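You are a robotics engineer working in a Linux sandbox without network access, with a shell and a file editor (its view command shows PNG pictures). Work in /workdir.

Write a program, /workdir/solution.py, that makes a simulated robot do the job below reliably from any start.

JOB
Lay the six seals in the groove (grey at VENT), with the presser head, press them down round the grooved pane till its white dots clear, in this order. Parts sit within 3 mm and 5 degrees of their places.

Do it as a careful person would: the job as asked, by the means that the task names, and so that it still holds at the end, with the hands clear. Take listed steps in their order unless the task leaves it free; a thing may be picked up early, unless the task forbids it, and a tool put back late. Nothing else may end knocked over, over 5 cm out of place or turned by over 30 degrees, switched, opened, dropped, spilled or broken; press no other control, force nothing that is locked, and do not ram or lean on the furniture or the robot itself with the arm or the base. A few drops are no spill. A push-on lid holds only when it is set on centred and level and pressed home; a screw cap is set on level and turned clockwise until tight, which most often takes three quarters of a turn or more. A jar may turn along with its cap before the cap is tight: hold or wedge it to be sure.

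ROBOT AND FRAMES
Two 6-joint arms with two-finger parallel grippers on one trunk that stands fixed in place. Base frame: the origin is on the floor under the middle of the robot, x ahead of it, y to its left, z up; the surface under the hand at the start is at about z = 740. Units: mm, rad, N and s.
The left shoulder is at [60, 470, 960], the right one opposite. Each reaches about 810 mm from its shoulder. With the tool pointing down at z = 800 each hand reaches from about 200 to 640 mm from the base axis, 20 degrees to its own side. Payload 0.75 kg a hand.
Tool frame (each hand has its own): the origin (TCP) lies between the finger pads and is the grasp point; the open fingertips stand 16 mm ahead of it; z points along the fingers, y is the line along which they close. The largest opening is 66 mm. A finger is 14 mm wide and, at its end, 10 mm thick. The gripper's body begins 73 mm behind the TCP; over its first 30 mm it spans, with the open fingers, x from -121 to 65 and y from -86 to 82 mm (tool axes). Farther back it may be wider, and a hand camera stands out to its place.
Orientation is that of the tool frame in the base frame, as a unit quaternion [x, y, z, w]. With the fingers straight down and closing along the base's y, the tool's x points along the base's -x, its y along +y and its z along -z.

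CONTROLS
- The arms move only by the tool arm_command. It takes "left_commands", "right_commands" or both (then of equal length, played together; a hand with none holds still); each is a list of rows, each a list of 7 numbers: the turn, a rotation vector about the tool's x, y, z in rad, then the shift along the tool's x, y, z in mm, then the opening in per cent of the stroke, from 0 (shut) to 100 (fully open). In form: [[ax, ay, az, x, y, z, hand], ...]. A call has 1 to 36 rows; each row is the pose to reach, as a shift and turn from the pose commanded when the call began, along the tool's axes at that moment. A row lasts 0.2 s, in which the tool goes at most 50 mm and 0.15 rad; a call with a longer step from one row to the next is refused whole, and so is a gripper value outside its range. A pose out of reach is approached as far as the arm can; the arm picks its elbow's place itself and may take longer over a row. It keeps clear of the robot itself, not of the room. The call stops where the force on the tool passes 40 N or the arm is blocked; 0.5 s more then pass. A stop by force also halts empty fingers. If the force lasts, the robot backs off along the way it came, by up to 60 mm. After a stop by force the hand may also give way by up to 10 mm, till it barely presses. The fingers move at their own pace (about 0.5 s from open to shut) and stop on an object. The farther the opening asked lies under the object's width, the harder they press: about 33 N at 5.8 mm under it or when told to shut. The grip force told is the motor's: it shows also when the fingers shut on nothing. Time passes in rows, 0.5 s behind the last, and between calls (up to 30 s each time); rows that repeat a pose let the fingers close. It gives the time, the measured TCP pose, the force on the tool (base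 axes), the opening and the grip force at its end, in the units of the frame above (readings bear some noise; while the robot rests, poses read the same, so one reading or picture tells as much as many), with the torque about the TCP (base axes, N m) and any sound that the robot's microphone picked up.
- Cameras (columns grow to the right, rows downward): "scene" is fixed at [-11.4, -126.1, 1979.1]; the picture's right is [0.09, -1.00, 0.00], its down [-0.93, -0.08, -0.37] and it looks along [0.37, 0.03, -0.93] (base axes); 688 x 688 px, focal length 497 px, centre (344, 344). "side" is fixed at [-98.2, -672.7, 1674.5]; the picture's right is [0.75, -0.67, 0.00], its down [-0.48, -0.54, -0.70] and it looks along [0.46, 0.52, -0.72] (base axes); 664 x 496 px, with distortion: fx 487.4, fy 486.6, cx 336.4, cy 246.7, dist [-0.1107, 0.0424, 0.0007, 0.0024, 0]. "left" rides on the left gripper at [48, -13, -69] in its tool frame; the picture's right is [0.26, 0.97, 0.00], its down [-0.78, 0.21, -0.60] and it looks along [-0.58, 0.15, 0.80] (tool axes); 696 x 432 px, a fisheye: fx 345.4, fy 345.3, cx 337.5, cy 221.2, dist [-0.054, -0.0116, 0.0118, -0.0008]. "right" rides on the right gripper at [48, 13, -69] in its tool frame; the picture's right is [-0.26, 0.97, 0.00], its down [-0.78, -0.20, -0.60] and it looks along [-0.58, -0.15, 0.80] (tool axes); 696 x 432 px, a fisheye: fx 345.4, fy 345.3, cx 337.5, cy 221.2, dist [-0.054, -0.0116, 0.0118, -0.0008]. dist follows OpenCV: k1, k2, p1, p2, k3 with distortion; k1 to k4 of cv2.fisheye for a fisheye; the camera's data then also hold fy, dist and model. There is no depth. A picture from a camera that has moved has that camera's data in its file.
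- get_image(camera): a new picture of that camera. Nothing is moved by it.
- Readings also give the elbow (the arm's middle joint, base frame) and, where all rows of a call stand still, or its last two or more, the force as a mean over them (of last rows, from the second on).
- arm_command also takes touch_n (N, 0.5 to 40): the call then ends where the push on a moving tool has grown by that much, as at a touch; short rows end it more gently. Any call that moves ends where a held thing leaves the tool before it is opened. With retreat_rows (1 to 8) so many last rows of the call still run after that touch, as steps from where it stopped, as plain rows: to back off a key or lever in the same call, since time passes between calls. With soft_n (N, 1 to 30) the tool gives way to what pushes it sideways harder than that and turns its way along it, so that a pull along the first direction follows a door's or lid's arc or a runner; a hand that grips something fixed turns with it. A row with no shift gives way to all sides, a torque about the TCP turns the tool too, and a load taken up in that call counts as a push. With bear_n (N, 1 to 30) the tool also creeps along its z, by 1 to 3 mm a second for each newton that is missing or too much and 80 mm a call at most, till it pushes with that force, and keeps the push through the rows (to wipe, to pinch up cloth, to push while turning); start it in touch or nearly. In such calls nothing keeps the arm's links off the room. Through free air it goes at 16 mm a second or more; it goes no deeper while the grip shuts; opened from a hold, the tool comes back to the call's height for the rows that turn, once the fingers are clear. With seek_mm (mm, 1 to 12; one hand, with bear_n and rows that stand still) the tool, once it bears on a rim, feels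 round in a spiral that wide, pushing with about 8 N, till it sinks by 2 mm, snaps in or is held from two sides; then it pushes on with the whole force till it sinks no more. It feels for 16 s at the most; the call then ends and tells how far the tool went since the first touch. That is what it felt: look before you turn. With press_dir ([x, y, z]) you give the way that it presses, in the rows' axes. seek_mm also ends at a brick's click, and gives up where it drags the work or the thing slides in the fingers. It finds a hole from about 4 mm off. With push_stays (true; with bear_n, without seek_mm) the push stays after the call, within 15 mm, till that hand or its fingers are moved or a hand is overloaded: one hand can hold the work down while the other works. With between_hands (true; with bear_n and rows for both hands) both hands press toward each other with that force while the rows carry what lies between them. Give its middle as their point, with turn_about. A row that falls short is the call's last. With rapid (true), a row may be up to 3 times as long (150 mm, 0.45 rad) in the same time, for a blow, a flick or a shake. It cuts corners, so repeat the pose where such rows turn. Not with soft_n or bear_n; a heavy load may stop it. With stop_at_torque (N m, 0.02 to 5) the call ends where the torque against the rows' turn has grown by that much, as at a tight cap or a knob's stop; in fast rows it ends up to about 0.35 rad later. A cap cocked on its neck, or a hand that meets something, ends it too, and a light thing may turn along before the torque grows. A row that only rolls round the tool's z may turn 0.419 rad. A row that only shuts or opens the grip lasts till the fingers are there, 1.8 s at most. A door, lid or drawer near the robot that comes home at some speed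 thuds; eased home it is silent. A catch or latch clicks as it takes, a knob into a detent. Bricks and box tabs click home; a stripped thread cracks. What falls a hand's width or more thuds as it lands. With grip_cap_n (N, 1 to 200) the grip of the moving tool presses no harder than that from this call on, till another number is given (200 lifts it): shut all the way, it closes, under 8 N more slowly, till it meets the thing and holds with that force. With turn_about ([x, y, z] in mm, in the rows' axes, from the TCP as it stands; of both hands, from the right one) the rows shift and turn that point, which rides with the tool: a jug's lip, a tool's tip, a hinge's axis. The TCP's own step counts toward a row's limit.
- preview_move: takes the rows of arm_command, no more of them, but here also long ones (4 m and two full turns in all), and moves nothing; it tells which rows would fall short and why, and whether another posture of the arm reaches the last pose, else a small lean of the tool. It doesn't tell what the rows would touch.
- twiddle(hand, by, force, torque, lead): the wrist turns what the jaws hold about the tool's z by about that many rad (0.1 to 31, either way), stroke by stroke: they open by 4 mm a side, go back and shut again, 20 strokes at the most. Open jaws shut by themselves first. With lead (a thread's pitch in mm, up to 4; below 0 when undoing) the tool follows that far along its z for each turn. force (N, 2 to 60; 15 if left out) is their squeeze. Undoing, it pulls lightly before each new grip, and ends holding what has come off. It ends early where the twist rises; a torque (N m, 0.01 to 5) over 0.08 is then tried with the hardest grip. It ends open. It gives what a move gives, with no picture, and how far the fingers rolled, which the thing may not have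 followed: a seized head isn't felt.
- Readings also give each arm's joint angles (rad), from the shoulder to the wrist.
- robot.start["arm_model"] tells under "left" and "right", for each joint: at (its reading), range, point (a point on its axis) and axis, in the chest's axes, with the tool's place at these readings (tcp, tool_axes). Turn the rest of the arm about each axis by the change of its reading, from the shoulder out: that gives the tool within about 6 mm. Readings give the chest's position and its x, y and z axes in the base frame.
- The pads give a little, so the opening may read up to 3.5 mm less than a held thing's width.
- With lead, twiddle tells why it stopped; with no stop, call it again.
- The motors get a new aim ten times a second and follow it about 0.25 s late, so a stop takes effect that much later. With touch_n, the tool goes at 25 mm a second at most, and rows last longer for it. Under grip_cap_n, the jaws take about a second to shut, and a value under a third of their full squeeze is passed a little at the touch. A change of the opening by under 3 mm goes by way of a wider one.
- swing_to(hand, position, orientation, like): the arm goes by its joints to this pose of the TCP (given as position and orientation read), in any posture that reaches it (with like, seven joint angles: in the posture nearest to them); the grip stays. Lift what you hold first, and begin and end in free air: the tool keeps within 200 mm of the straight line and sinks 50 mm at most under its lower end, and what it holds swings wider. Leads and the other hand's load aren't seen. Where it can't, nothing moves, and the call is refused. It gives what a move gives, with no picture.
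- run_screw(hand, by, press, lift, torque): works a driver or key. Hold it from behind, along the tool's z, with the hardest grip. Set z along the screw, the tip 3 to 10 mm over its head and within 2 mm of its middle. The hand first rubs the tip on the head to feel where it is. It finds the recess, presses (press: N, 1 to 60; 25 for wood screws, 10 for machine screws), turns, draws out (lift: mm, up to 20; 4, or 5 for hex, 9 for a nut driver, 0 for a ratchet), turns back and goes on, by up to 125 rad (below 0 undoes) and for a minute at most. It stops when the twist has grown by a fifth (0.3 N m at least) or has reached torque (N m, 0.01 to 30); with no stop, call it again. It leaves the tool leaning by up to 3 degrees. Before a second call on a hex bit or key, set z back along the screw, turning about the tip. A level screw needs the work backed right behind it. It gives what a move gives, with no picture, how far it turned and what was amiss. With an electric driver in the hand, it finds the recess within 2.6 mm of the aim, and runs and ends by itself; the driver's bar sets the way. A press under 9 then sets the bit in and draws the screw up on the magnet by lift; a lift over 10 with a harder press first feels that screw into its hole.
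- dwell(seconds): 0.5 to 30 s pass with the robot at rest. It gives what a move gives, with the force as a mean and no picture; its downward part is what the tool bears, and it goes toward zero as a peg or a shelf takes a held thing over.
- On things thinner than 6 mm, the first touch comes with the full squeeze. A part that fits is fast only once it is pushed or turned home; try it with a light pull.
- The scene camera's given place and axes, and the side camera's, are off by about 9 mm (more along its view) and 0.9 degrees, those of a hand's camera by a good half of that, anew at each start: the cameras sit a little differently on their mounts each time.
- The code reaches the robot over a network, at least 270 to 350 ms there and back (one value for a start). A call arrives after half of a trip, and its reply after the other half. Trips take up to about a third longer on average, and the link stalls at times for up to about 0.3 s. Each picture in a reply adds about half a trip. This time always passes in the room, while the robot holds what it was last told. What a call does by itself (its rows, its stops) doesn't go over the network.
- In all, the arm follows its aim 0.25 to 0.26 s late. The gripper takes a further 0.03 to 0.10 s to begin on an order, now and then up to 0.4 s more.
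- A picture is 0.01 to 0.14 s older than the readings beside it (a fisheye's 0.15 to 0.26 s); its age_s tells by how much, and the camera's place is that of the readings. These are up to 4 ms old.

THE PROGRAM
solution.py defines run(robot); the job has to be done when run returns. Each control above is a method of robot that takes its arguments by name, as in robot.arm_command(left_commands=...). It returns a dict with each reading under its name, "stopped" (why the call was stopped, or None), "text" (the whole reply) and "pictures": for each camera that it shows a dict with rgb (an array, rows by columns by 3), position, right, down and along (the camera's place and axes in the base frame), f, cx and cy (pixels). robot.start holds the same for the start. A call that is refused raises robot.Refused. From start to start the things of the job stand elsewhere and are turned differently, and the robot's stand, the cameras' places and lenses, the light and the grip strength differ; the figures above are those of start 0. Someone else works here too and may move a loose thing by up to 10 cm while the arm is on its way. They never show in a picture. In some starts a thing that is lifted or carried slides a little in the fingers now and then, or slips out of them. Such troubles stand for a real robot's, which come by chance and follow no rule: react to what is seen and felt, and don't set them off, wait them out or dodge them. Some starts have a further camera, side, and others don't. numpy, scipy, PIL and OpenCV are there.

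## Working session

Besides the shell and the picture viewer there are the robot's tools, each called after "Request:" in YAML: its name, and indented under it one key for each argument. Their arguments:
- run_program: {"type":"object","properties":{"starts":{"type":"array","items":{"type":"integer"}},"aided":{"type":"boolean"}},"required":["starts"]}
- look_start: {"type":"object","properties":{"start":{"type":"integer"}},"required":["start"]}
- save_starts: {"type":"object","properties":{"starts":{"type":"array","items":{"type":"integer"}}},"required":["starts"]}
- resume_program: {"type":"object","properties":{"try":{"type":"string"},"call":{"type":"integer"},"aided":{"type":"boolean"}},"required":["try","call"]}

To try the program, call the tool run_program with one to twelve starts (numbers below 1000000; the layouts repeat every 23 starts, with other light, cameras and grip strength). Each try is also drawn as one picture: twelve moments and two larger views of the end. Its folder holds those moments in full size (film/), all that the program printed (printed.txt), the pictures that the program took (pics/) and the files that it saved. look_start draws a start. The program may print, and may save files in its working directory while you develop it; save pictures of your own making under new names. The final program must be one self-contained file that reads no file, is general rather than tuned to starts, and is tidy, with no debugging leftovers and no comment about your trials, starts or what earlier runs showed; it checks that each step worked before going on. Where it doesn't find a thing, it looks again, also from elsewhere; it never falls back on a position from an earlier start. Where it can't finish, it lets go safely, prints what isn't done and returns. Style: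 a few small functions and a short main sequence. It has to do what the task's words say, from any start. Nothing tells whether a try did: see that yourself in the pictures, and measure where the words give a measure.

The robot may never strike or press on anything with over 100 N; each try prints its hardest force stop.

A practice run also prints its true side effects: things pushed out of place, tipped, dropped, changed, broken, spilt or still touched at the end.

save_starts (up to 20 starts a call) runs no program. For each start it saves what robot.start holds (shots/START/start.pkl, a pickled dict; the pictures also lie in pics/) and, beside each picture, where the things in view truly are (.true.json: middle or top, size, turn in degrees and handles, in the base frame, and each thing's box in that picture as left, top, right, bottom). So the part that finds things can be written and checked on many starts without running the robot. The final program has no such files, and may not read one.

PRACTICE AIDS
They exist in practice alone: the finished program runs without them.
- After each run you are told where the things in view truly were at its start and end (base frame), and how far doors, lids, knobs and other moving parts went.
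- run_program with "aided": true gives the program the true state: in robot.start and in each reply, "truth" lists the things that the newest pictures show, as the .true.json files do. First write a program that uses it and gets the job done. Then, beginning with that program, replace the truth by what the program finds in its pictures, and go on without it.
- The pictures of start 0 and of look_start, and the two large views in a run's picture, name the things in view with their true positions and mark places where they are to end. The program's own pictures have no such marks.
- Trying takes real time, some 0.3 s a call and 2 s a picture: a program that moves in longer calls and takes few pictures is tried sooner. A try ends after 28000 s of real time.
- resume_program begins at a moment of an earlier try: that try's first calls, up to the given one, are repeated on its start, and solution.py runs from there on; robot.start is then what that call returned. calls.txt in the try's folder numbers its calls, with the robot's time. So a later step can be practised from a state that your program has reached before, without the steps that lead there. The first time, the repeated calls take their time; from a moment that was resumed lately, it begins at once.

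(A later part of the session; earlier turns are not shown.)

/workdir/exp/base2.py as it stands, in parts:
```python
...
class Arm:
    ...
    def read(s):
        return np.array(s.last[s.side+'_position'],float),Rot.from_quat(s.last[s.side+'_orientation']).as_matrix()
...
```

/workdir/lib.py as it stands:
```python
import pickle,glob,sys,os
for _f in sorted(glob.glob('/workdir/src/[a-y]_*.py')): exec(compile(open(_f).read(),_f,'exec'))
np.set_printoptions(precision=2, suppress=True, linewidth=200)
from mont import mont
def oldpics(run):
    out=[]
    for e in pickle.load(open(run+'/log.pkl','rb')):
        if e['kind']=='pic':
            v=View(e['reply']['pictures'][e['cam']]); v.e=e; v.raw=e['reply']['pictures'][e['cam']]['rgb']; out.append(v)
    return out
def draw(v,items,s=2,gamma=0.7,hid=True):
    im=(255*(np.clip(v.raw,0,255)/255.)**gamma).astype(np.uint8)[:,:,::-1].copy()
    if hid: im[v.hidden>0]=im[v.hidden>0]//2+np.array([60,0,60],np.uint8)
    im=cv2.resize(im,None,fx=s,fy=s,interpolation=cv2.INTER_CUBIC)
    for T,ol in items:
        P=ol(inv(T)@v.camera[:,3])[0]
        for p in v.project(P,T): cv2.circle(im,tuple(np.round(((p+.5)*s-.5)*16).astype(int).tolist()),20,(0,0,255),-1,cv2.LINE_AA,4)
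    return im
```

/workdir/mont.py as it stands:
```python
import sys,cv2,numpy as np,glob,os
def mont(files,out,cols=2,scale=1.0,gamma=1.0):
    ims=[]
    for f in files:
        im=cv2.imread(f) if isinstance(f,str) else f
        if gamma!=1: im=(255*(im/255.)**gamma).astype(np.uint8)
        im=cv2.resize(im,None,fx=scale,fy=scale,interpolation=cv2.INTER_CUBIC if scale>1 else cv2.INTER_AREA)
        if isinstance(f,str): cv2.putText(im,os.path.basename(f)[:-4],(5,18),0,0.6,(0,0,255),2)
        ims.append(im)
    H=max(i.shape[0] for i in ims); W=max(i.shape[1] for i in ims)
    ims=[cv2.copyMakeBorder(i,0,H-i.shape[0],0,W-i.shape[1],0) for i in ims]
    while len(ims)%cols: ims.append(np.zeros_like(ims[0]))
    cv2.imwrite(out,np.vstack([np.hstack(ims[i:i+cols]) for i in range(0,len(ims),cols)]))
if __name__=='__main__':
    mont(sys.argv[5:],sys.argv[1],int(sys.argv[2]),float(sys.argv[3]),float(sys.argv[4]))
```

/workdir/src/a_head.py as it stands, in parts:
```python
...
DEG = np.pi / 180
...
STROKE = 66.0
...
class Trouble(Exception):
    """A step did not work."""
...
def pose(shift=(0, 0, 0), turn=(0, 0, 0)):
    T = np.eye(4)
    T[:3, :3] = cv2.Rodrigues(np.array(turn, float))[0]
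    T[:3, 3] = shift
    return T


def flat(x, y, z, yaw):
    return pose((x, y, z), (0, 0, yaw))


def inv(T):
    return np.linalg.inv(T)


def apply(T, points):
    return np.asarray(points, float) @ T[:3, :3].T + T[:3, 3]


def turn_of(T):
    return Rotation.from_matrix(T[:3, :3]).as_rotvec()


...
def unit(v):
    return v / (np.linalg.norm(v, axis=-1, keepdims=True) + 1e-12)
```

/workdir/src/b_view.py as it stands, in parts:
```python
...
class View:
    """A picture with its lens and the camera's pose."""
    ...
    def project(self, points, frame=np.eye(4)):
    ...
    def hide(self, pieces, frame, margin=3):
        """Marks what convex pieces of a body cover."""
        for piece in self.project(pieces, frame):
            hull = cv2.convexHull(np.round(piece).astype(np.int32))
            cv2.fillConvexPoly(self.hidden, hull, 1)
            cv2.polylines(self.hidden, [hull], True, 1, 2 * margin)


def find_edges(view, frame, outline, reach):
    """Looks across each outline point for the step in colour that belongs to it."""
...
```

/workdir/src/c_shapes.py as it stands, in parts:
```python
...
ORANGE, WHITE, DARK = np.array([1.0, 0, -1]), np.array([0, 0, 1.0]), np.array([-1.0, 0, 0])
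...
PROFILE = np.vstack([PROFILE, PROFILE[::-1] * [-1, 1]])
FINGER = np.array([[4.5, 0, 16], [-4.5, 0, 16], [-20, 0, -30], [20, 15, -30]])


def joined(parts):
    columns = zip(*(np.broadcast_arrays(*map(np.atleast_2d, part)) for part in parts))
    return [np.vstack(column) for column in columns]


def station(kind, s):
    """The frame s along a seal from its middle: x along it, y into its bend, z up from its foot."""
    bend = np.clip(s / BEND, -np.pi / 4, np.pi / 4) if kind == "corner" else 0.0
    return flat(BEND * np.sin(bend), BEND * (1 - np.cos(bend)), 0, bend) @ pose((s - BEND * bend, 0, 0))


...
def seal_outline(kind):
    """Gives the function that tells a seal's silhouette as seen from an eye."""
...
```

View /workdir/v/a.png

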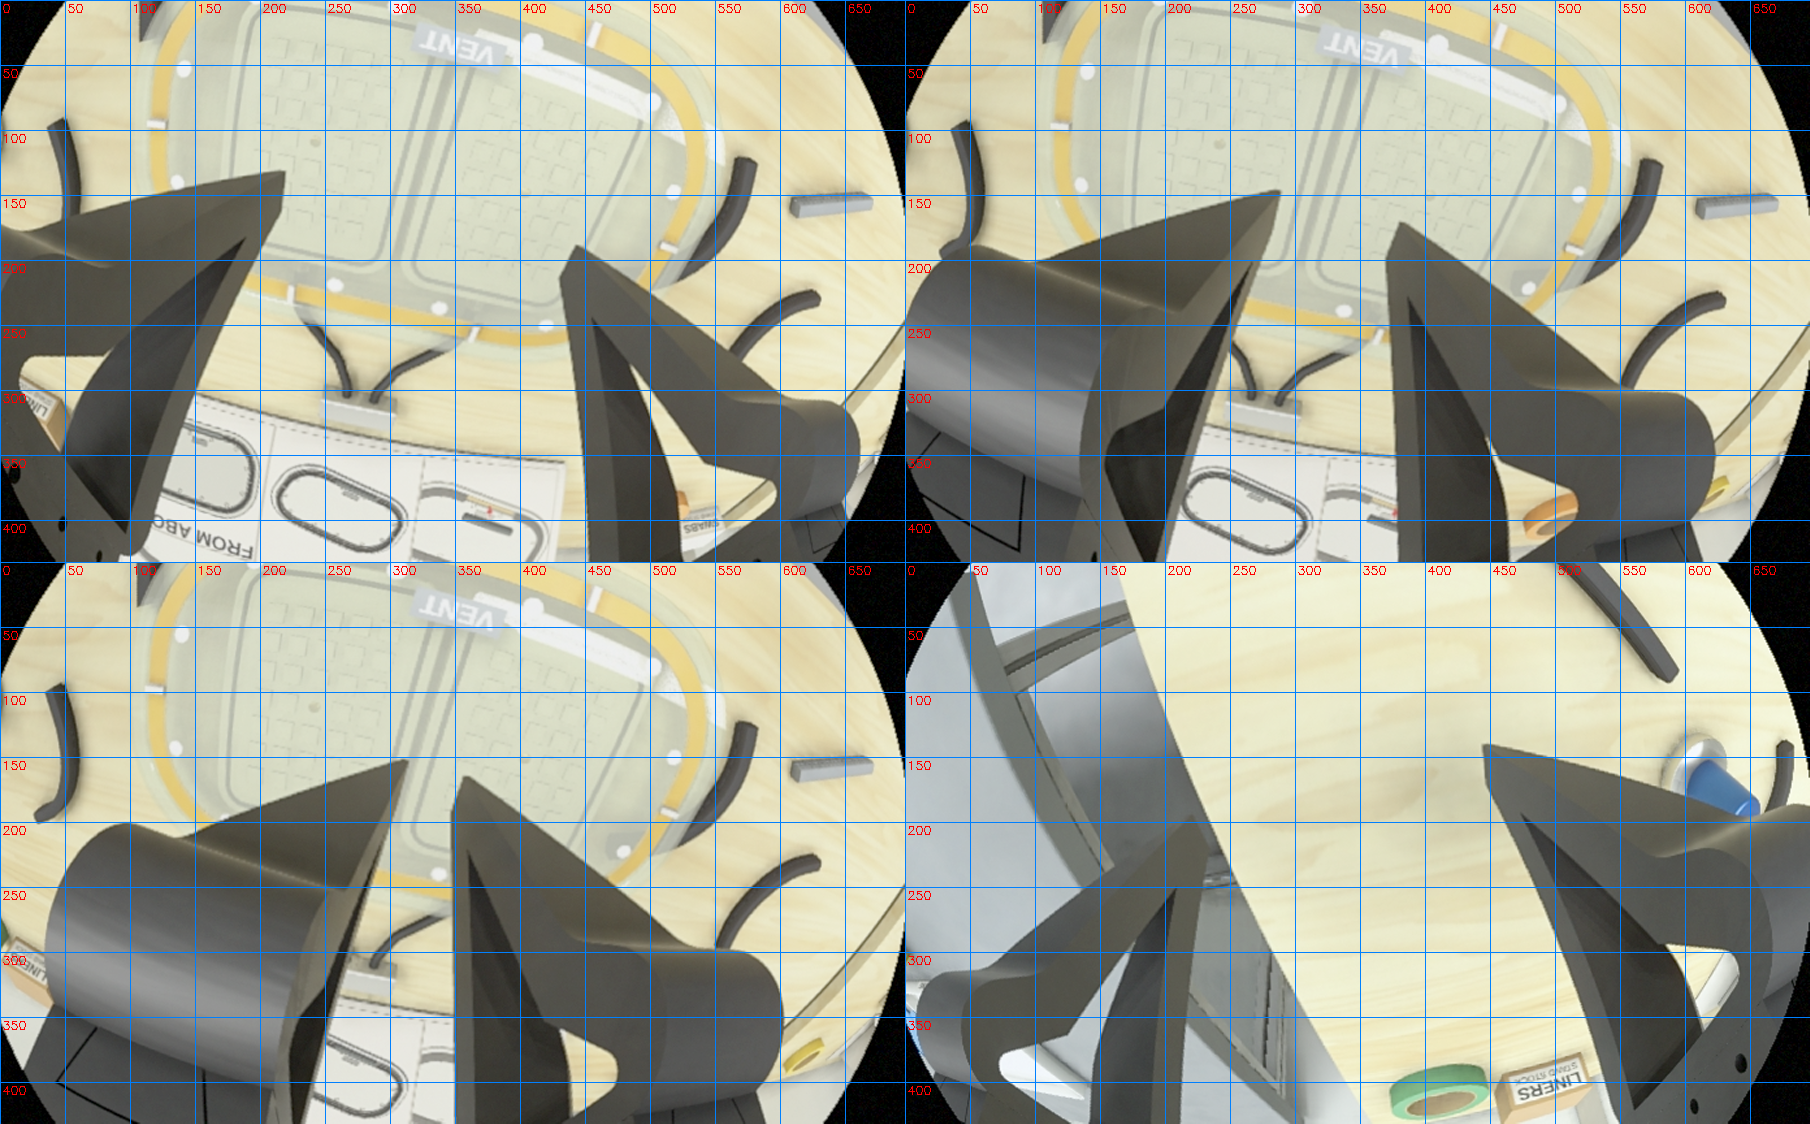

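```bash
cd /workdir; cat > fing2.py <<'EOF'
from lib import *
def tool(r,side):
    T=np.eye(4);T[:3,:3]=Rotation.from_quat(r[side+'_orientation']).as_matrix();T[:3,3]=r[side+'_position'];return T
V=oldpics('runs/006_start14')
st=pickle.load(open('shots/14/start.pkl','rb'))
M={s:inv(tool(st,s))@View(st['pictures'][s]).camera for s in('left','right')}
v=V[0];v.camera=M['left']
obs={ # gap: (side, kind, px)
 65.9:[(-1,'a1',219,132),(-1,'a2',215,161),(-1,'E1',50,166),(-1,'E3',110,420),(1,'a1',443,189),(1,'a2',431,213),(1,'E1',598,306),(1,'E3',454,430)],
 25.9:[(-1,'a1',288,146),(-1,'E1',100,201),(-1,'E3',200,430),(1,'a1',381,171),(1,'a2',370,196),(1,'E1',545,301),(1,'E3',380,430)],
 11.9:[(-1,'a1',313,152),(-1,'E1',140,212),(-1,'E3',231,430),(1,'a1',358,165),(1,'a2',347,190),(1,'E1',520,297),(1,'E3',349,430)]}
def verts(x): return np.array([[x[0],x[1],16],[-x[0],x[2],16],[x[3],x[4],-24],[x[5],x[6],-24]])
def res(x):
    F=verts(x);T=pose(x[7:10]);r=[]
    for g,L in obs.items():
        for s,k,a,b in L:
            P=(F+[0,g/2,0])*[1,s,1]
            if k[0]=='a': r+=list(v.project(P[int(k[1])-1],T)-[a,b])
            else:
                i=0 if k=='E1' else 1
                c=v.project(P[i]+np.linspace(0,1.8,2000)[:,None]*(P[i+2]-P[i]),T);j=np.linalg.norm(c-[a,b],axis=1)[:-1].argmin();t=unit(c[j+1]-c[j]);d=c[j]-[a,b];r.append(t[0]*d[1]-t[1]*d[0])
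    return np.array(r)
s=least_squares(res,[4,0,0,15,15,-15,0,0,0,0]);print(s.x,np.abs(s.fun).max())
# all views
def outl(F,gap):
    parts=[]
    for s in(1,-1):
        P=(F+[0,gap/2,0])*[1,s,1];m=P.mean(0)+[0,3*s,0]
        for i,j,n,t0,t1 in((0,1,4,.25,.75),(0,2,12,.08,.7),(1,3,12,.08,.9)):
            X=P[i]+np.linspace(t0,t1,n)[:,None]*(P[j]-P[i])
            parts.append((X,unit(P[j]-P[i]),[0,-s,0] if i==1 or j==1 else [0,s,1.],DARK))
    return joined(parts)
views=[]
for i in range(12):
    v=V[i];side=v.e['side'];v.camera=M[side];v.gap=v.e['move'][side+'_gripper_width'];v.key=('m',side);views.append(v)
for k in range(23):
    st=pickle.load(open('shots/%d/start.pkl'%k,'rb'))
    for side in('left','right'):
        v=View(st['pictures'][side]);v.raw=st['pictures'][side]['rgb'];v.camera=inv(tool(st,side))@v.camera;v.gap=st[side+'_gripper_width'];v.key=(k,side);views.append(v)
F=verts(s.x)
for v in views:
    v.T,sh,n=fit(v,np.eye(4),lambda e:outl(F,v.gap),[4,4,4,.01,.01,.01],(8,5,3,1.5,1))
    print(v.key,v.gap,v.camera[:3,3],v.T[:3,3],turn_of(v.T)/DEG,'%.2f'%sh,n) if v.key[0]=='m' or v.key[0]<6 or sh<.8 else 0
    v.sh=sh
print(np.mean([v.T[:3,3] for v in views[12:] if v.sh>.7],0),np.std([v.T[:3,3] for v in views[12:] if v.sh>.7],0))
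print(np.std([(inv(v.T)@v.camera)[:3,3] for v in views[12::2] if v.sh>.7],0))
mont([draw(v,[(v.T,lambda e:outl(F,v.gap))],1.3) for v in (views[0],views[3],views[13],views[9])],'v/a.png',2)
EOF
export OMP_NUM_THREADS=1 OPENBLAS_NUM_THREADS=1; time python3 fing2.py
```

```text
[  4.55   0.01  -0.14  10.26  23.23 -20.34   4.36   2.77  -3.35  -3.12] 9.278026835861652
('m', 'left') 65.9 [ 46.8  -12.92 -70.19] [ 1.96 -2.73  1.05] [ 0.06 -0.66  0.91] 0.84 47
('m', 'left') 46.3 [ 46.8  -12.92 -70.19] [ 1.41 -2.63  2.12] [ 0.1  -0.43  0.84] 0.86 48
('m', 'left') 25.9 [ 46.8  -12.92 -70.19] [ 1.47 -2.76  1.68] [ 0.07 -0.19  0.49] 0.93 52
('m', 'left') 11.9 [ 46.8  -12.92 -70.19] [ 0.48 -2.6   3.64] [-0.05  0.14  0.01] 0.91 51
('m', 'left') 0.0 [ 46.8  -12.92 -70.19] [ 0.49 -2.16  1.68] [ 0.31  0.45 -0.2 ] 0.43 24
('m', 'left') 66.0 [ 46.8  -12.92 -70.19] [ 1.89 -2.71  1.19] [ 0.06 -0.65  0.92] 0.84 47
('m', 'right') 66.0 [ 47.64  12.65 -70.08] [ 1.52 -1.33  0.31] [ 0.16 -0.12  0.02] 0.68 38
('m', 'right') 46.0 [ 47.64  12.65 -70.08] [ 1.33 -1.4   0.43] [ 0.11  0.17 -0.13] 0.70 39
('m', 'right') 26.0 [ 47.64  12.65 -70.08] [ 0.93 -1.48  1.05] [ 0.07  0.37 -0.09] 0.82 46
('m', 'right') 12.0 [ 47.64  12.65 -70.08] [-0.11 -1.8   3.14] [ 0.12  0.6  -0.08] 0.88 49
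('m', 'right') 0.0 [ 47.64  12.65 -70.08] [ 0.21 -1.9   0.39] [-0.15  0.67  0.02] 0.39 22
('m', 'right') 65.7 [ 47.64  12.65 -70.08] [ 1.58 -1.3   0.22] [ 0.1  -0.1   0.01] 0.70 39
(0, 'left') 66.0 [ 48.68 -11.31 -70.56] [ 2.79  1.47 -2.07] [ 0.25 -0.23  0.01] 0.84 47
(0, 'right') 65.9 [ 47.5   12.79 -70.4 ] [ 7.48  0.61 -4.18] [-0.24 -0.29  0.09] 0.29 16
(1, 'left') 66.0 [ 46.8  -13.11 -70.27] [-1.41 -1.37  2.32] [ 0.29 -0.45  0.32] 0.84 47
(1, 'right') 66.1 [ 48.07  12.19 -70.64] [ 0.4  -0.88  0.45] [-0.28 -0.43  0.2 ] 0.80 45
(2, 'left') 65.9 [ 47.82 -13.94 -70.43] [ 5.7  -2.4   6.59] [ 0.4  -0.32  0.37] 0.79 44
(2, 'right') 66.1 [ 48.06  12.26 -70.27] [ 6.18 -0.46 -0.16] [-0.25  0.16 -0.07] 0.84 47
(3, 'left') 65.9 [ 47.88 -13.64 -70.22] [ 3.12 -4.33  1.88] [0.44 0.04 0.08] 0.82 46
(3, 'right') 65.9 [ 48.63  12.6  -69.94] [ 4.52  1.91 -0.57] [-0.16 -0.7  -0.25] 0.84 47
(4, 'left') 65.5 [ 48.96 -13.48 -70.29] [5.82 0.51 5.86] [ 0.3  -0.15 -0.08] 0.86 48
(4, 'right') 66.1 [ 47.49  12.9  -69.35] [-5.74 -8.58  8.93] [-0.41 -0.24  0.09] 0.89 50
(5, 'left') 65.7 [ 46.87 -13.99 -70.67] [ 6.09 -7.37 -5.99] [ 0.19 -0.5   0.03] 0.62 35
(5, 'right') 66.0 [ 48.4   12.39 -70.34] [ 8.44  1.46 -4.3 ] [ 0.14 -0.4  -0.01] 0.86 48
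(6, 'left') 66.0 [ 46.66 -13.04 -70.24] [5.5  2.09 5.94] [ 0.1  -0.25 -0.83] 0.62 35
(6, 'right') 66.0 [ 47.68  12.09 -70.25] [ 4.79 -4.05 -4.62] [-0.64 -0.26  0.58] 0.77 43
(7, 'right') 66.0 [ 47.82  12.26 -70.27] [  3.82   3.09 -20.06] [-0.18 -0.03  0.18] 0.11 6
(9, 'left') 66.1 [ 47.24 -12.11 -70.17] [-3.26 -5.95 -0.81] [-0.03  0.07  0.1 ] 0.27 15
(12, 'left') 66.2 [ 48.57 -13.28 -69.9 ] [ 6.13 -1.58 -5.19] [ 0.1  -0.3  -0.16] 0.36 20
(14, 'left') 65.9 [ 46.8  -12.92 -70.19] [ 1.95 -2.75  1.08] [ 0.02 -0.58  0.88] 0.79 44
(18, 'right') 66.0 [ 47.84  12.29 -69.95] [ 7.52  3.   -3.6 ] [-0.46 -0.38  0.8 ] 0.79 44
(19, 'left') 66.0 [ 48.44 -11.78 -69.89] [ 0.04  0.13 -7.09] [-0.25 -0.12  0.2 ] 0.23 13
(20, 'left') 66.0 [ 48.19 -11.7  -70.23] [4.82 6.38 6.43] [ 0.33 -0.13  0.44] 0.71 40
(20, 'right') 66.1 [ 48.79  13.31 -68.94] [  7.82   2.35 -21.16] [-0.07 -0.36  0.25] 0.46 26
(21, 'right') 66.1 [ 48.14  12.55 -70.07] [-0.63 -5.7  -1.71] [-0.12  0.02 -0.04] 0.29 16
(22, 'left') 66.0 [ 48.94 -12.13 -70.21] [-0.64  0.91 -3.66] [ 0.26  0.09 -0.22] 0.21 12
[ 2.91 -1.1   1.04] [3.59 3.22 4.88]
[2.8  2.86 4.92]
real	0m8.432s
user	0m6.884s
sys	0m1.420s
```

```bash
cd /workdir; cat > fing3.py <<'EOF'
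from lib import *
def tool(r,side):
    T=np.eye(4);T[:3,:3]=Rotation.from_quat(r[side+'_orientation']).as_matrix();T[:3,3]=r[side+'_position'];return T
V=oldpics('runs/006_start14')
st=pickle.load(open('shots/14/start.pkl','rb'))
M={s:inv(tool(st,s))@View(st['pictures'][s]).camera for s in('left','right')}
def lines(x): return np.array([[[4.5,x[0],16],[-4.5,x[1],16]],[[x[2],x[3],14],[x[4],x[5],-14]],[[x[6],x[7],14],[x[8],x[9],-14]]])
def outl(x,gap):
    parts=[]
    for s in(1,-1):
        for k,(a,b) in enumerate((lines(x)+[0,gap/2,0])*[1,s,1]):
            t=np.linspace(.25,.75,4) if k==0 else np.linspace(.03,1,12)
            parts.append((a+t[:,None]*(b-a),unit(b-a),[0,s,1.] if k==1 else [0,-s,0],DARK))
    return joined(parts)
views=[]
for i in (0,1,2,3,6,7,8,9):
    v=V[i];side=v.e['side'];v.camera=M[side];v.gap=v.e['move'][side+'_gripper_width'];v.key=('m',side);views.append(v)
for k in range(23):
    st=pickle.load(open('shots/%d/start.pkl'%k,'rb'))
    for side in('left','right'):
        v=View(st['pictures'][side]);v.raw=st['pictures'][side]['rgb'];v.camera=inv(tool(st,side))@v.camera;v.gap=st[side+'_gripper_width'];v.key=(k,side);views.append(v)
x=np.array([0,0,4.8,1.2,8.8,17.4,-5.3,.1,-16.4,3.2])
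for it in range(3):
    for v in views:
        v.T,v.sh,n=fit(v,np.eye(4),lambda e:outl(x,v.gap),[4,4,4,.01,.01,.01],(14,10,7,5,3,1.5,1))
        v.E=find_edges(v,v.T,outl(x,v.gap),1)
    good=[v for v in views if v.sh>.6];keys=list({v.key for v in good})
    def res(z):
        r=[]
        for v in good:
            p=z[10+6*keys.index(v.key):][:6];e,n,ok,_=v.E
            r.append(((v.project(outl(z[:10],v.gap)[0],pose(p[:3],p[3:]))-e)*n).sum(1)[ok]/.3)
        return np.concatenate(r+[(z[10:].reshape(-1,6)/[5,5,5,.005,.005,.005]).ravel()])
    z=np.r_[x,np.concatenate([[np.r_[v.T[:3,3],turn_of(v.T)] for v in good if v.key==k][0] for k in keys])]
    s=least_squares(res,z,loss='soft_l1',x_scale='jac',max_nfev=8);x=s.x[:10];P=s.x[10:].reshape(-1,6)
    print(len(good),x,np.median(abs(s.fun))*.3,P.mean(0)*[1,1,1,57,57,57],P.std(0)*[1,1,1,57,57,57])
for v in views[:8]: print(v.key,v.gap,v.T[:3,3],turn_of(v.T)/DEG,'%.2f'%v.sh)
print([(v.key,round(v.sh,2)) for v in views if v.sh<.85])
EOF
export OMP_NUM_THREADS=1 OPENBLAS_NUM_THREADS=1; time python3 fing3.py
```

```text
51 [  0.46   0.42   4.69   1.73   8.99  17.06  -5.34  -0.   -16.36   3.13] 0.1427443080206423 [ 3.98 -1.4  -0.25  0.08 -0.42  0.16] [4.19 3.58 5.33 0.31 0.34 0.36]
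51 [  0.02  -0.02   5.41   3.02  11.13  14.84  -5.3    0.12 -15.62   3.01] 0.09054527381659562 [ 3.31 -1.38 -2.03  0.11 -0.01  0.19] [4.17 3.57 5.38 0.28 0.34 0.39]
52 [  0.01  -0.05   8.13   2.93  13.78  14.97  -2.65   0.12 -12.92   3.  ] 0.09111971330320977 [ 0.74 -1.31 -1.98  0.1  -0.    0.16] [4.17 3.58 5.33 0.28 0.35 0.4 ]
('m', 'left') 65.9 [ 1.36 -2.82 -1.08] [-0.17 -0.39  0.93] 1.00
('m', 'left') 46.3 [ 0.97 -2.73 -0.3 ] [-0.2  -0.44  0.87] 1.00
('m', 'left') 25.9 [ 1.31 -2.85 -1.06] [-0.29 -0.51  0.71] 0.98
('m', 'left') 11.9 [ 1.39 -2.95 -1.33] [-0.37 -0.52  0.29] 1.00
('m', 'right') 66.0 [ 0.87 -1.31 -1.69] [ 0.41 -0.1  -0.12] 0.80
('m', 'right') 46.0 [ 0.85 -1.28 -1.76] [ 0.51 -0.12 -0.14] 0.82
('m', 'right') 26.0 [ 0.76 -1.3  -1.51] [ 0.54 -0.14 -0.21] 0.89
('m', 'right') 12.0 [ 0.66 -1.28 -1.36] [ 0.64 -0.21 -0.17] 0.96
[(('m', 'right'), np.float64(0.8)), (('m', 'right'), np.float64(0.82)), ((7, 'right'), np.float64(0.44)), ((19, 'left'), np.float64(0.64)), ((20, 'right'), np.float64(0.45))]
real	4m30.657s
user	4m28.532s
sys	0m1.193s
```

```bash
cd /workdir; python3 - <<'EOF'
s=open('src/c_shapes.py').read()
s=s.replace("""FINGER = np.array([[4.5, 0, 16], [-4.5, 0, 16], [-20, 0, -30], [20, 15, -30]])
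""","""# A finger on the tool's +y side, from its pad: three edges of its silhouette, and its hull.
FINGER_EDGES = np.array([[[5.0, 0, 16], [0.0, 0, 16]], [[8.1, 2.9, 14], [13.8, 15.0, -14]],
                         [[-2.7, 0.1, 14], [-12.9, 3.0, -14]]])
FINGER_HULL = np.array([
    [[7.4, 0, 16], [7.8, 2.1, 16], [-2, 0, 16], [-2, 2, 16], [18, 4, -34], [18, 23.5, -34], [-35, 9, -75], [-20, 45, -75]],
    [[20, 5, -30], [20, 34, -30], [30, 5, -42], [30, 34, -42], [30, 5, -60], [30, 40, -60], [-30, 9, -75], [-20, 70, -60]]])
""")
s+='''def finger_outline(gap):
    parts = []
    for side in (1, -1):
        for (a, b), outward in zip((FINGER_EDGES + [0, gap / 2, 0]) * [1, side, 1], (-1, 1, -1)):
            points = np.linspace(a, b, 4 + int(np.linalg.norm(b - a) / 3))
            parts.append((points, unit(b - a), [0, outward * side, max(outward, 0)], DARK))
    return lambda eye: joined(parts)


def finger_pieces(gap):
    return np.concatenate([(FINGER_HULL + [0, gap / 2, 0]) * [1, side, 1] for side in (1, -1)])


'''
open('src/c_shapes.py','w').write(s)
EOF
cat >> lib.py <<'EOF'
def tool(r,side):
    T=np.eye(4);T[:3,:3]=Rotation.from_quat(r[side+'_orientation']).as_matrix();T[:3,3]=r[side+'_position'];return T
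EOF
cat > seal1.py <<'EOF'
from lib import *
V=oldpics('runs/006_start14')
st=pickle.load(open('shots/14/start.pkl','rb'))
M=inv(tool(st,'left'))@View(st['pictures']['left']).camera
v=V[0];c=v.camera;v.camera=M
T,sh,n=fit(v,np.eye(4),finger_outline(65.9),[4,4,4,.01,.01,.01],(14,10,7,5,3,1.5,1));print(T[:3,3],sh,n)
M2=inv(T)@M
ims=[]
for i in range(17,29):
    v=V[i];base=v.camera;v.camera=M2;gap=v.e['move']['left_gripper_width']
    v.hide(finger_pieces(gap),np.eye(4))
    S0=pose((0,0,23),(0,np.pi,0))@pose((14,0,0))
    S,sh,n=fit(v,S0,seal_outline('vent'),[5,3,4,.03,.08,.04],(6,4,2,1,.7),station('vent',-14))
    D=inv(S0@station('vent',-14))@S@station('vent',-14)
    print(i,v.e['move']['t'],D[:3,3],turn_of(D)/DEG,'%.2f'%sh,n)
    ims.append(draw(v,[(S,seal_outline('vent'))],1.3))
mont([ims[0],ims[2],ims[5],ims[-1]],'v/a.png',2)
EOF
export OMP_NUM_THREADS=1 OPENBLAS_NUM_THREADS=1; time python3 seal1.py
```

```text
[-1.28 -2.83 -1.19] 1.0 64
17 98.7 [-3.8   1.07 -1.57] [-1.8   0.52  1.49] 0.99 83
18 101.3 [-3.3  -0.15 -1.14] [ 0.01  0.48 -0.3 ] 0.96 52
19 104.2 [-2.51 -0.45  0.67] [ 0.7  -4.53 -1.12] 0.81 44
20 109.4 [-3.3  -0.29 -1.18] [ 0.34 -0.62 -0.56] 0.89 48
21 111.7 [-3.47 -0.24 -1.53] [ 0.33  0.35 -0.38] 0.89 48
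22 115.0 [-3.36 -0.22 -1.39] [ 0.32  0.43 -0.35] 0.87 47
23 116.8 [-2.69 -0.3  -0.54] [ 0.71 -3.97 -0.79] 0.87 46
24 118.6 [-3.   -0.51  0.49] [ 0.51 -3.1  -0.42] 0.85 46
25 120.4 [-3.72 -0.26  0.53] [-0.32  0.59  0.33] 1.00 53
26 122.2 [-3.89 -0.26  1.33] [-0.39  0.45  0.28] 1.00 53
27 124.3 [-4.2  -0.29  2.74] [-0.51  0.69  0.32] 1.00 53
28 126.0 [-4.15 -0.47  7.23] [-1.92  0.13  0.92] 0.99 83
real	0m3.881s
user	0m3.289s
sys	0m0.555s
```

View /workdir/v/a.png

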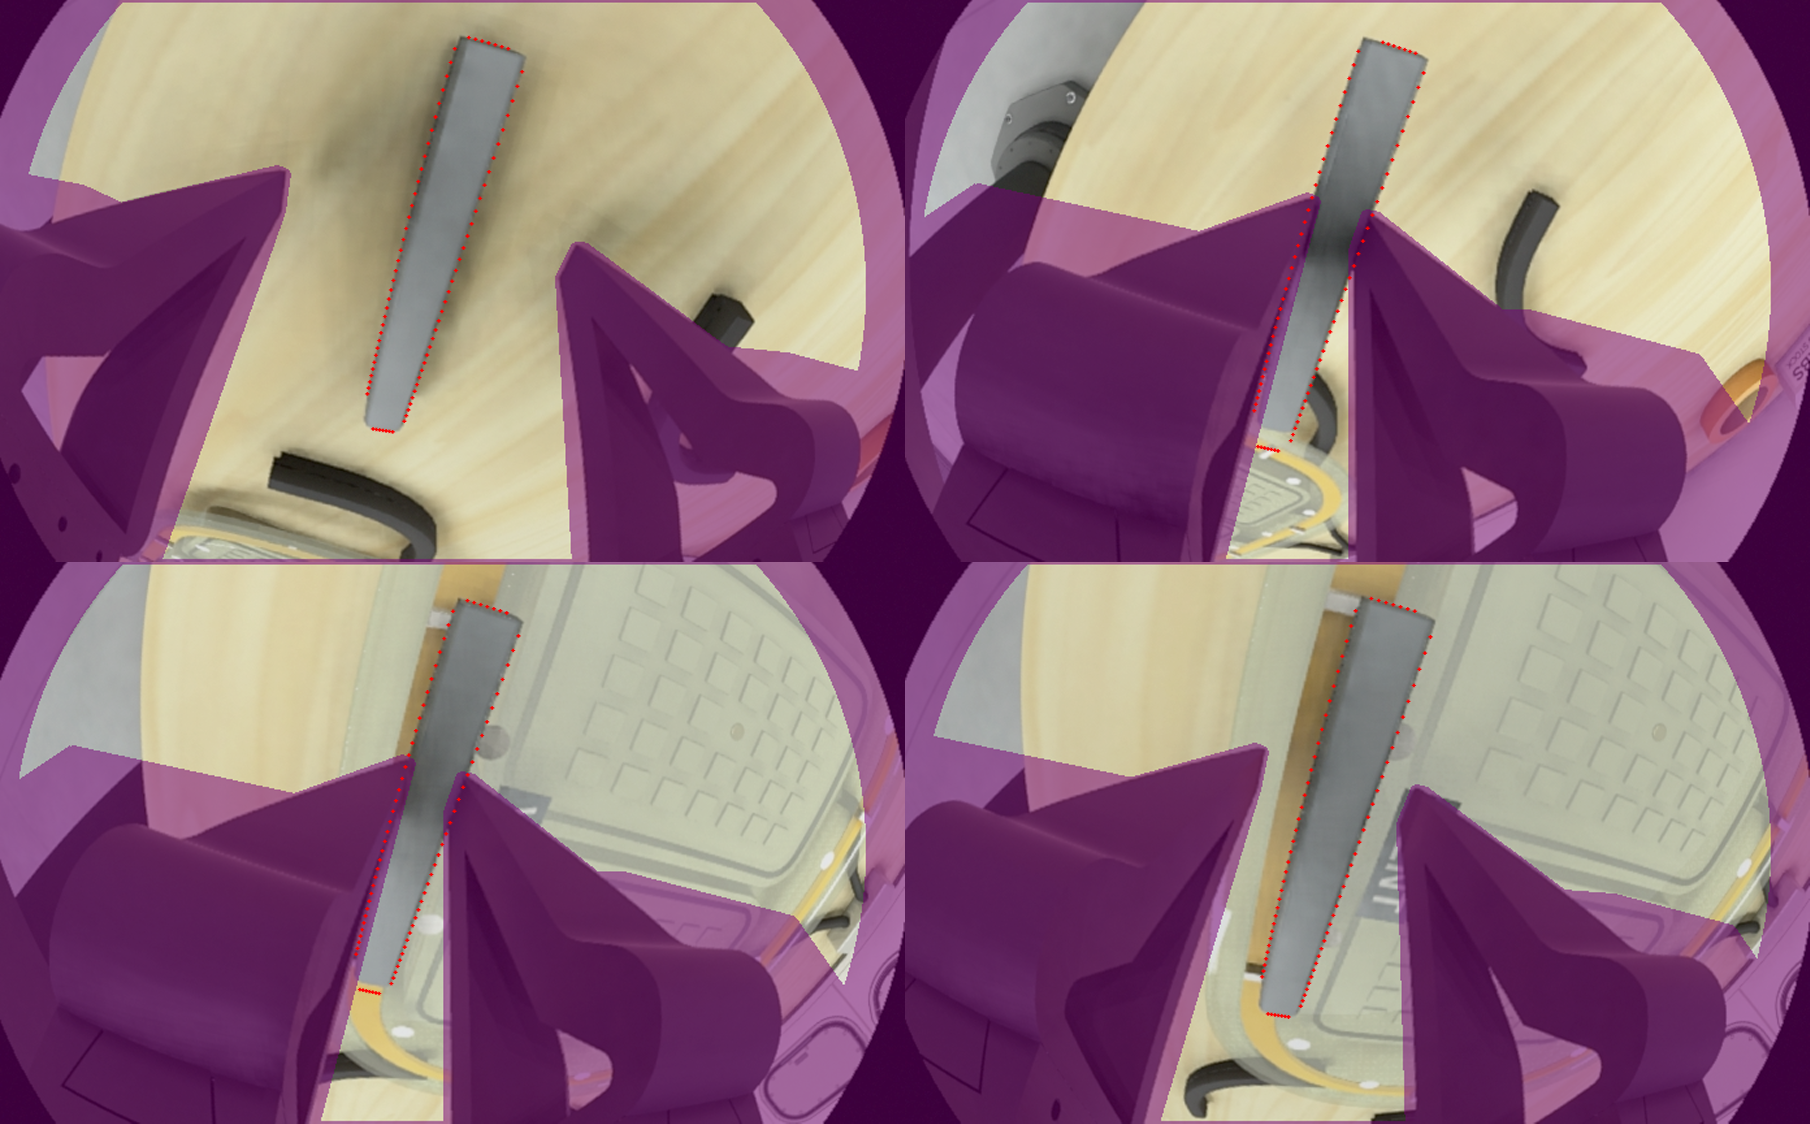

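```bash
cd /workdir; python3 - <<'EOF'
s=open('src/c_shapes.py').read()
a=s.index('FINGER_EDGES ='); b=s.index('def joined')
s=s[:a]+'''FINGER_EDGES = np.array([[[3.0, 0, 16], [-3.0, 0, 16]], [[5.4, 3.0, 14], [11.1, 14.9, -14]],
                         [[-5.3, 0.1, 14], [-15.6, 3.0, -14]]])
FINGER_HULL = np.array([
    [[4.7, 0, 16], [5.1, 2.1, 16], [-4.6, 0, 16], [-4.6, 2, 16], [15.3, 5, -34], [15.3, 23.5, -34],
     [-38, 9.3, -75], [-20, 45, -75]],
    [[16, 7, -32], [16, 35, -32], [24, 7, -41], [24, 35, -41], [24, 9, -60], [24, 45, -60],
     [-30, 10, -75], [-20, 70, -60]]])


'''+s[b:]
open('src/c_shapes.py','w').write(s)
EOF
python3 -c "
from lib import *
V=oldpics('runs/006_start14')
ims=[]
for i in range(17,25):
    a=V[i].raw[290:360,260:330,::-1];b=V[i].raw[10:80,340:410,::-1]
    im=cv2.resize(np.vstack([b,a]),None,fx=3,fy=3,interpolation=cv2.INTER_CUBIC);cv2.putText(im,'%d t=%.1f'%(i,V[i].e['move']['t']),(3,200),0,.6,(0,0,255),2)
    im[60,:]=(255,0,0);im[330,:]=(255,0,0);ims.append(im)
mont(ims,'v/a.png',8)"
```

```text
(no output)
```

View /workdir/v/a.png

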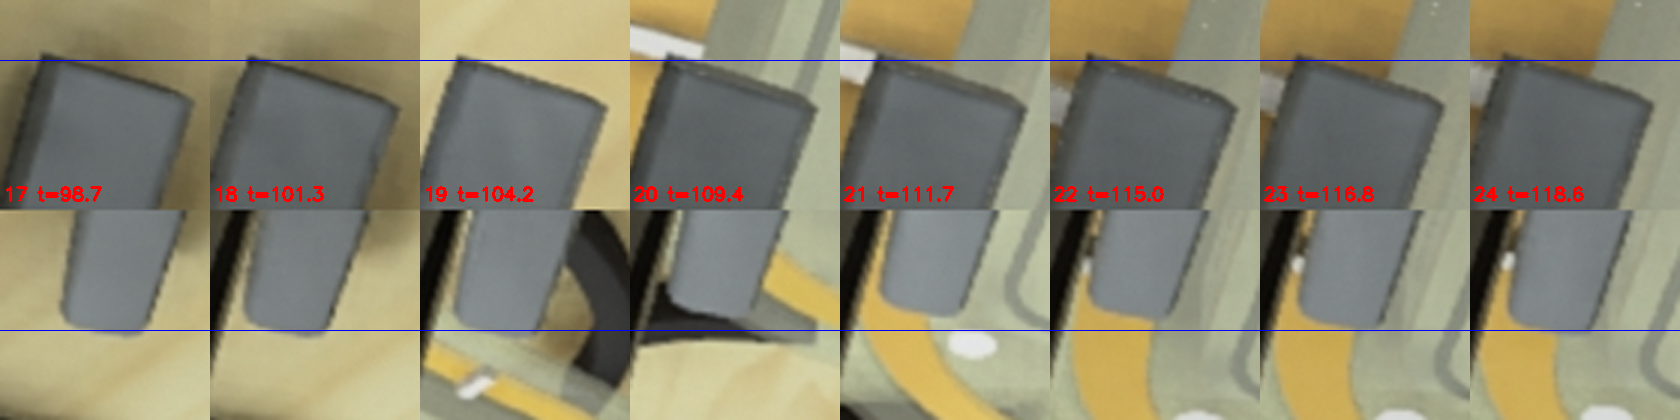

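```bash
cd /workdir; cat > src/d_arm.py <<'EOF'
# ---------------------------------------------------------------- arms

class Arm:
    """One arm: its kinematics, the errors of its readings, and moves that allow for friction."""

    JOINTS = [0, 1, 3, 4, 5, 6]

    def __init__(self, robot, side):
        self.robot, self.side = robot, side
        model, chest = robot.start["arm_model"][side], np.array(robot.start["chest position"])
        self.at, self.range = (np.array(model[key])[self.JOINTS] for key in ("at", "range"))
        self.points = np.array(model["point"])[self.JOINTS] + chest
        self.axes = unit(np.array(model["axis"])[self.JOINTS])
        self.home = pose(model["tcp"] + chest, Rotation.from_matrix(np.transpose(model["tool_axes"])).as_rotvec())
        self.shoulder = self.points[1]
        self.told_mount = inv(self.home) @ View(robot.start["pictures"][side]).camera
        self.mount = self.told_mount          # of the camera, from the fingers
        self.errors = np.zeros(12)            # of the six joints' zeros and of the hand's seat
        self.lag = np.array([[-4, -25, -7, -12, -10, -7], [4, 11, 10, 12, 1, 7]]) / 1000
        self.opening = STROKE
        self.read(robot.start)
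        self.aim = self.forward(self.joints)

    def links(self, q):
        frames = [np.eye(4)]
        for point, axis, angle in zip(self.points, self.axes, q - self.at):
            turn = pose(turn=axis * angle)
            turn[:3, 3] = point - turn[:3, :3] @ point
            frames.append(frames[-1] @ turn)
        return frames

    def forward(self, q):
        return self.links(q)[-1] @ self.home

    def jacobian(self, q, point):
        frames = np.array(self.links(q)[:6])
        axes = np.einsum("nij,nj->ni", frames[:, :3, :3], self.axes)
        pivots = np.einsum("nij,nj->ni", frames[:, :3, :3], self.points) + frames[:, :3, 3]
        return np.vstack([np.cross(axes, point - pivots).T, axes.T])

    def refine(self, q, T):
        for _ in range(3):
            now = self.forward(q)
            q = q + np.linalg.solve(self.jacobian(q, now[:3, 3]), difference(T, now))
        return q

    def inverse(self, T):
        """Joint angles, elbow up, that bring the read tool pose near T, or None."""
        upper, fore = self.points[2] - self.shoulder, self.points[4] - self.points[2]
        a, b = np.linalg.norm(upper), np.linalg.norm(fore)
        reach = apply(T @ inv(self.home), self.points[4]) - self.shoulder
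        c = np.linalg.norm(reach)
        if not abs(a - b) + 1 < c < a + b:
            return None
        side = self.axes[1]
        q = self.at.copy()
        q[0] += angle_about(self.axes[0], upper + fore, reach)
        q[1] += angle_about(side, upper, UP) + np.arccos(reach[2] / c) - np.arccos((a * a + c * c - b * b) / (2 * a * c))
        q[2] += np.arccos((c * c - a * a - b * b) / (2 * a * b)) - angle_about(side, upper, fore)
        rest = self.links(q)[3][:3, :3].T @ T[:3, :3]
        q[3] += angle_about(self.axes[3], self.home[:3, 2], rest[:, 2])
        q[4] += np.arccos(unit(fore) @ rest[:, 2]) - np.arccos(unit(fore) @ self.home[:3, 2])
        frame = self.links(q)[5][:3, :3]
        q[5] += angle_about(self.axes[5], self.home[:3, 0], frame.T @ T[:3, 0])
        q[5] = (q[5] + np.pi) % (2 * np.pi) - np.pi
        return q

    def hand(self, q=None, errors=None):
        """Where the fingers truly are at these readings."""
        errors = self.errors if errors is None else errors
        return self.forward((self.joints if q is None else q) + errors[:6]) @ pose(errors[6:9], errors[9:])

    def joints_for(self, hand, exact=False):
        tool = hand @ inv(pose(self.errors[6:9], self.errors[9:]))
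        q = self.inverse(tool)
        if q is None:
            return None
        return (self.refine(q, tool) if exact else q) - self.errors[:6]

    def strain(self, hand):
        """0 for an easy pose, growing toward the joints' ends, infinite beyond them."""
        q = self.joints_for(hand)
        if q is None:
            return np.inf
        room = min((q - self.range[:, 0]).min(), (self.range[:, 1] - q).min(), q[2] - 0.45, q[4] - 0.2, 1.5 - abs(q[3]))
        return np.inf if room < 0.025 else max(0.0, 1 - room / 0.2)

    def read(self, reply):
        q = np.array(reply[self.side + "_joint angles"])[self.JOINTS]
        tcp = self.forward(q)[:3, 3]
        self.joints = q + np.linalg.pinv(self.jacobian(q, tcp)[:3]) @ (reply[self.side + "_position"] - tcp)
        self.gap = reply[self.side + "_gripper_width"]
        self.force = np.array(reply[self.side + "_wrist_force"])

    def play(self, tools, **options):
        """Sends tool poses as rows."""
        for first in range(0, len(tools), 18):
            steps = [inv(self.aim) @ T for T in tools[first:first + 18]]
            rows = [[*map(float, turn_of(T)), *map(float, T[:3, 3]), 100 * self.opening / STROKE] for T in steps]
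            reply = self.robot.arm_command(**{self.side + "_commands": rows}, **options)
            self.read(reply)
            self.aim = self.aim @ steps[-1]
            if reply["stopped"]:
                self.aim = self.forward(self.joints)
                raise Trouble(reply["stopped"])

    def drive(self, goal, pace=40.0, learn=True):
        """Goes to joint angles, leading each joint by what its friction holds back."""
        start, aimed = self.joints, self.refine(self.joints, self.aim)
        way = goal - start
        lead = np.where(np.abs(way) < 0.0007, aimed - start, np.where(way > 0, self.lag[1], self.lag[0]))
        path = [self.forward(start + u * way + lead) for u in np.linspace(0, 1, 9)]
        steps = np.array([difference(b, a) for a, b in zip(path, path[1:])])
        size = 8 * max(np.linalg.norm(steps[:, :3], axis=1).max() / pace, np.linalg.norm(steps[:, 3:], axis=1).max() / 0.11)
        count = int(1.5 * size) + 1
        tools = []
        for u in np.arange(1, count + 1) / count:
            u = u * u * (3 - 2 * u)
            T = self.forward(start + u * way + lead)
            T[2, 3] = (1 - u) * path[0][2, 3] + u * path[-1][2, 3]
            tools.append(T)
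        self.play(tools)
        if learn:
            moved = (self.joints - start) * np.sign(way) > 0.002
            rows = (way > 0).astype(int)[moved]
            self.lag[rows, moved] += 0.5 * (goal - self.joints)[moved]

    def move(self, hand, pace=40.0, learn=True):
        q = self.joints_for(hand, exact=True)
        if q is None or (q < self.range[:, 0]).any() or (q > self.range[:, 1]).any():
            raise Trouble(f"a pose is beyond the {self.side} arm's reach")
        self.drive(q, pace, learn)

    def nudge(self, target, body, learn=True):
        """A short move of a held body to target that spares the stickiest joints."""
        now = self.hand() @ body
        weight = 1 / np.array([0.15, 0.15, 0.3, 0.5 * DEG, 0.5 * DEG, 0.12 * DEG])
        slope = self.jacobian(self.joints + self.errors[:6], now[:3, 3]) * weight[:, None]
        spare = np.diag(1 / np.array([0.02, 0.05, 0.05, 0.004, 0.03, 0.02]) ** 2)
        way = np.linalg.solve(slope.T @ slope + spare, slope.T @ (weight * difference(target, now)))
        self.drive(self.joints + way, 6.0, learn)

    def fingers(self, opening):
        self.opening = opening
        self.play([self.aim] * 3)

    def look(self):
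        """A picture from the hand, placed where the camera is thought to be, with the fingers masked."""
        view = View(self.robot.get_image(camera=self.side)["pictures"][self.side])
        self.joints = self.refine(self.joints, view.camera @ inv(self.told_mount))
        view.camera = self.hand() @ self.mount
        view.hide(finger_pieces(self.gap), self.hand())
        return view

    def park(self):
        """Folds the arm away beside its shoulder, out of the cameras' sight."""
        bearing = np.sign(self.shoulder[1]) * 115 * DEG
        rest = flat(*self.shoulder[:2], self.shoulder[2] + 30, bearing) @ pose((290, 0, 0), (0, np.pi, 0))
        if np.linalg.norm(self.forward(self.joints)[:3, 3] - rest[:3, 3]) > 40:
            self.drive(self.inverse(rest), learn=False)
            self.read(self.robot.swing_to(hand=self.side, position=rest[:3, 3].tolist(),
                                          orientation=Rotation.from_matrix(rest[:3, :3]).as_quat().tolist()))
            self.aim = rest


EOF
python3 - <<'EOF'
s=open('/workdir/src/a_head.py').read()
s+='''def difference(T, other):
    """The shift and the turn, in base axes, from other to T."""
    return np.r_[T[:3, 3] - other[:3, 3], turn_of(T @ other.T * 1.0)]


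def angle_about(axis, a, b):
    return np.arctan2(axis @ np.cross(a, b), a @ b - (a @ axis) * (b @ axis))


'''
s=s.replace("turn_of(T @ other.T * 1.0)","turn_of(T[:3, :3] @ other[:3, :3].T)")
open('/workdir/src/a_head.py','w').write(s)
EOF
cat >> lib.py <<'EOF'
class Fake:
    def __init__(s,k): s.start=pickle.load(open('/workdir/shots/%d/start.pkl'%k,'rb'))
def truth(k): return json.load(open('/workdir/shots/%d/pics/000_scene.true.json'%k))['things']
import json,time
EOF
python3 -c "
from lib import *
rng=np.random.default_rng(0)
for side in('left','right'):
    A=Arm(Fake(3),side);E=[];t=time.time()
    for i in range(300):
        q=rng.uniform([-2,-.5,.5,-1.4,.25,-3],[2,1.2,2.6,1.4,2,3]);T=A.forward(q);q2=A.inverse(T)
        if np.hypot(*(apply(T@inv(A.home),A.points[4])-A.shoulder)[:2])>100 and q[1]+q[2]/2<2.5 and q[1]+q[2]/2>0: E.append(np.abs(q2-q).max())
    print(np.percentile(E,[50,90,99,100])*1000,(time.time()-t)/300)
    print(A.told_mount[:3,3])
"
```

```text
[1.13 1.73 2.75 3.35] 0.0016334040959676106
[ 47.89 -13.7  -70.26]
[1.05 1.7  2.69 3.24] 0.0017430647214253744
[ 48.41  12.48 -70.18]
```

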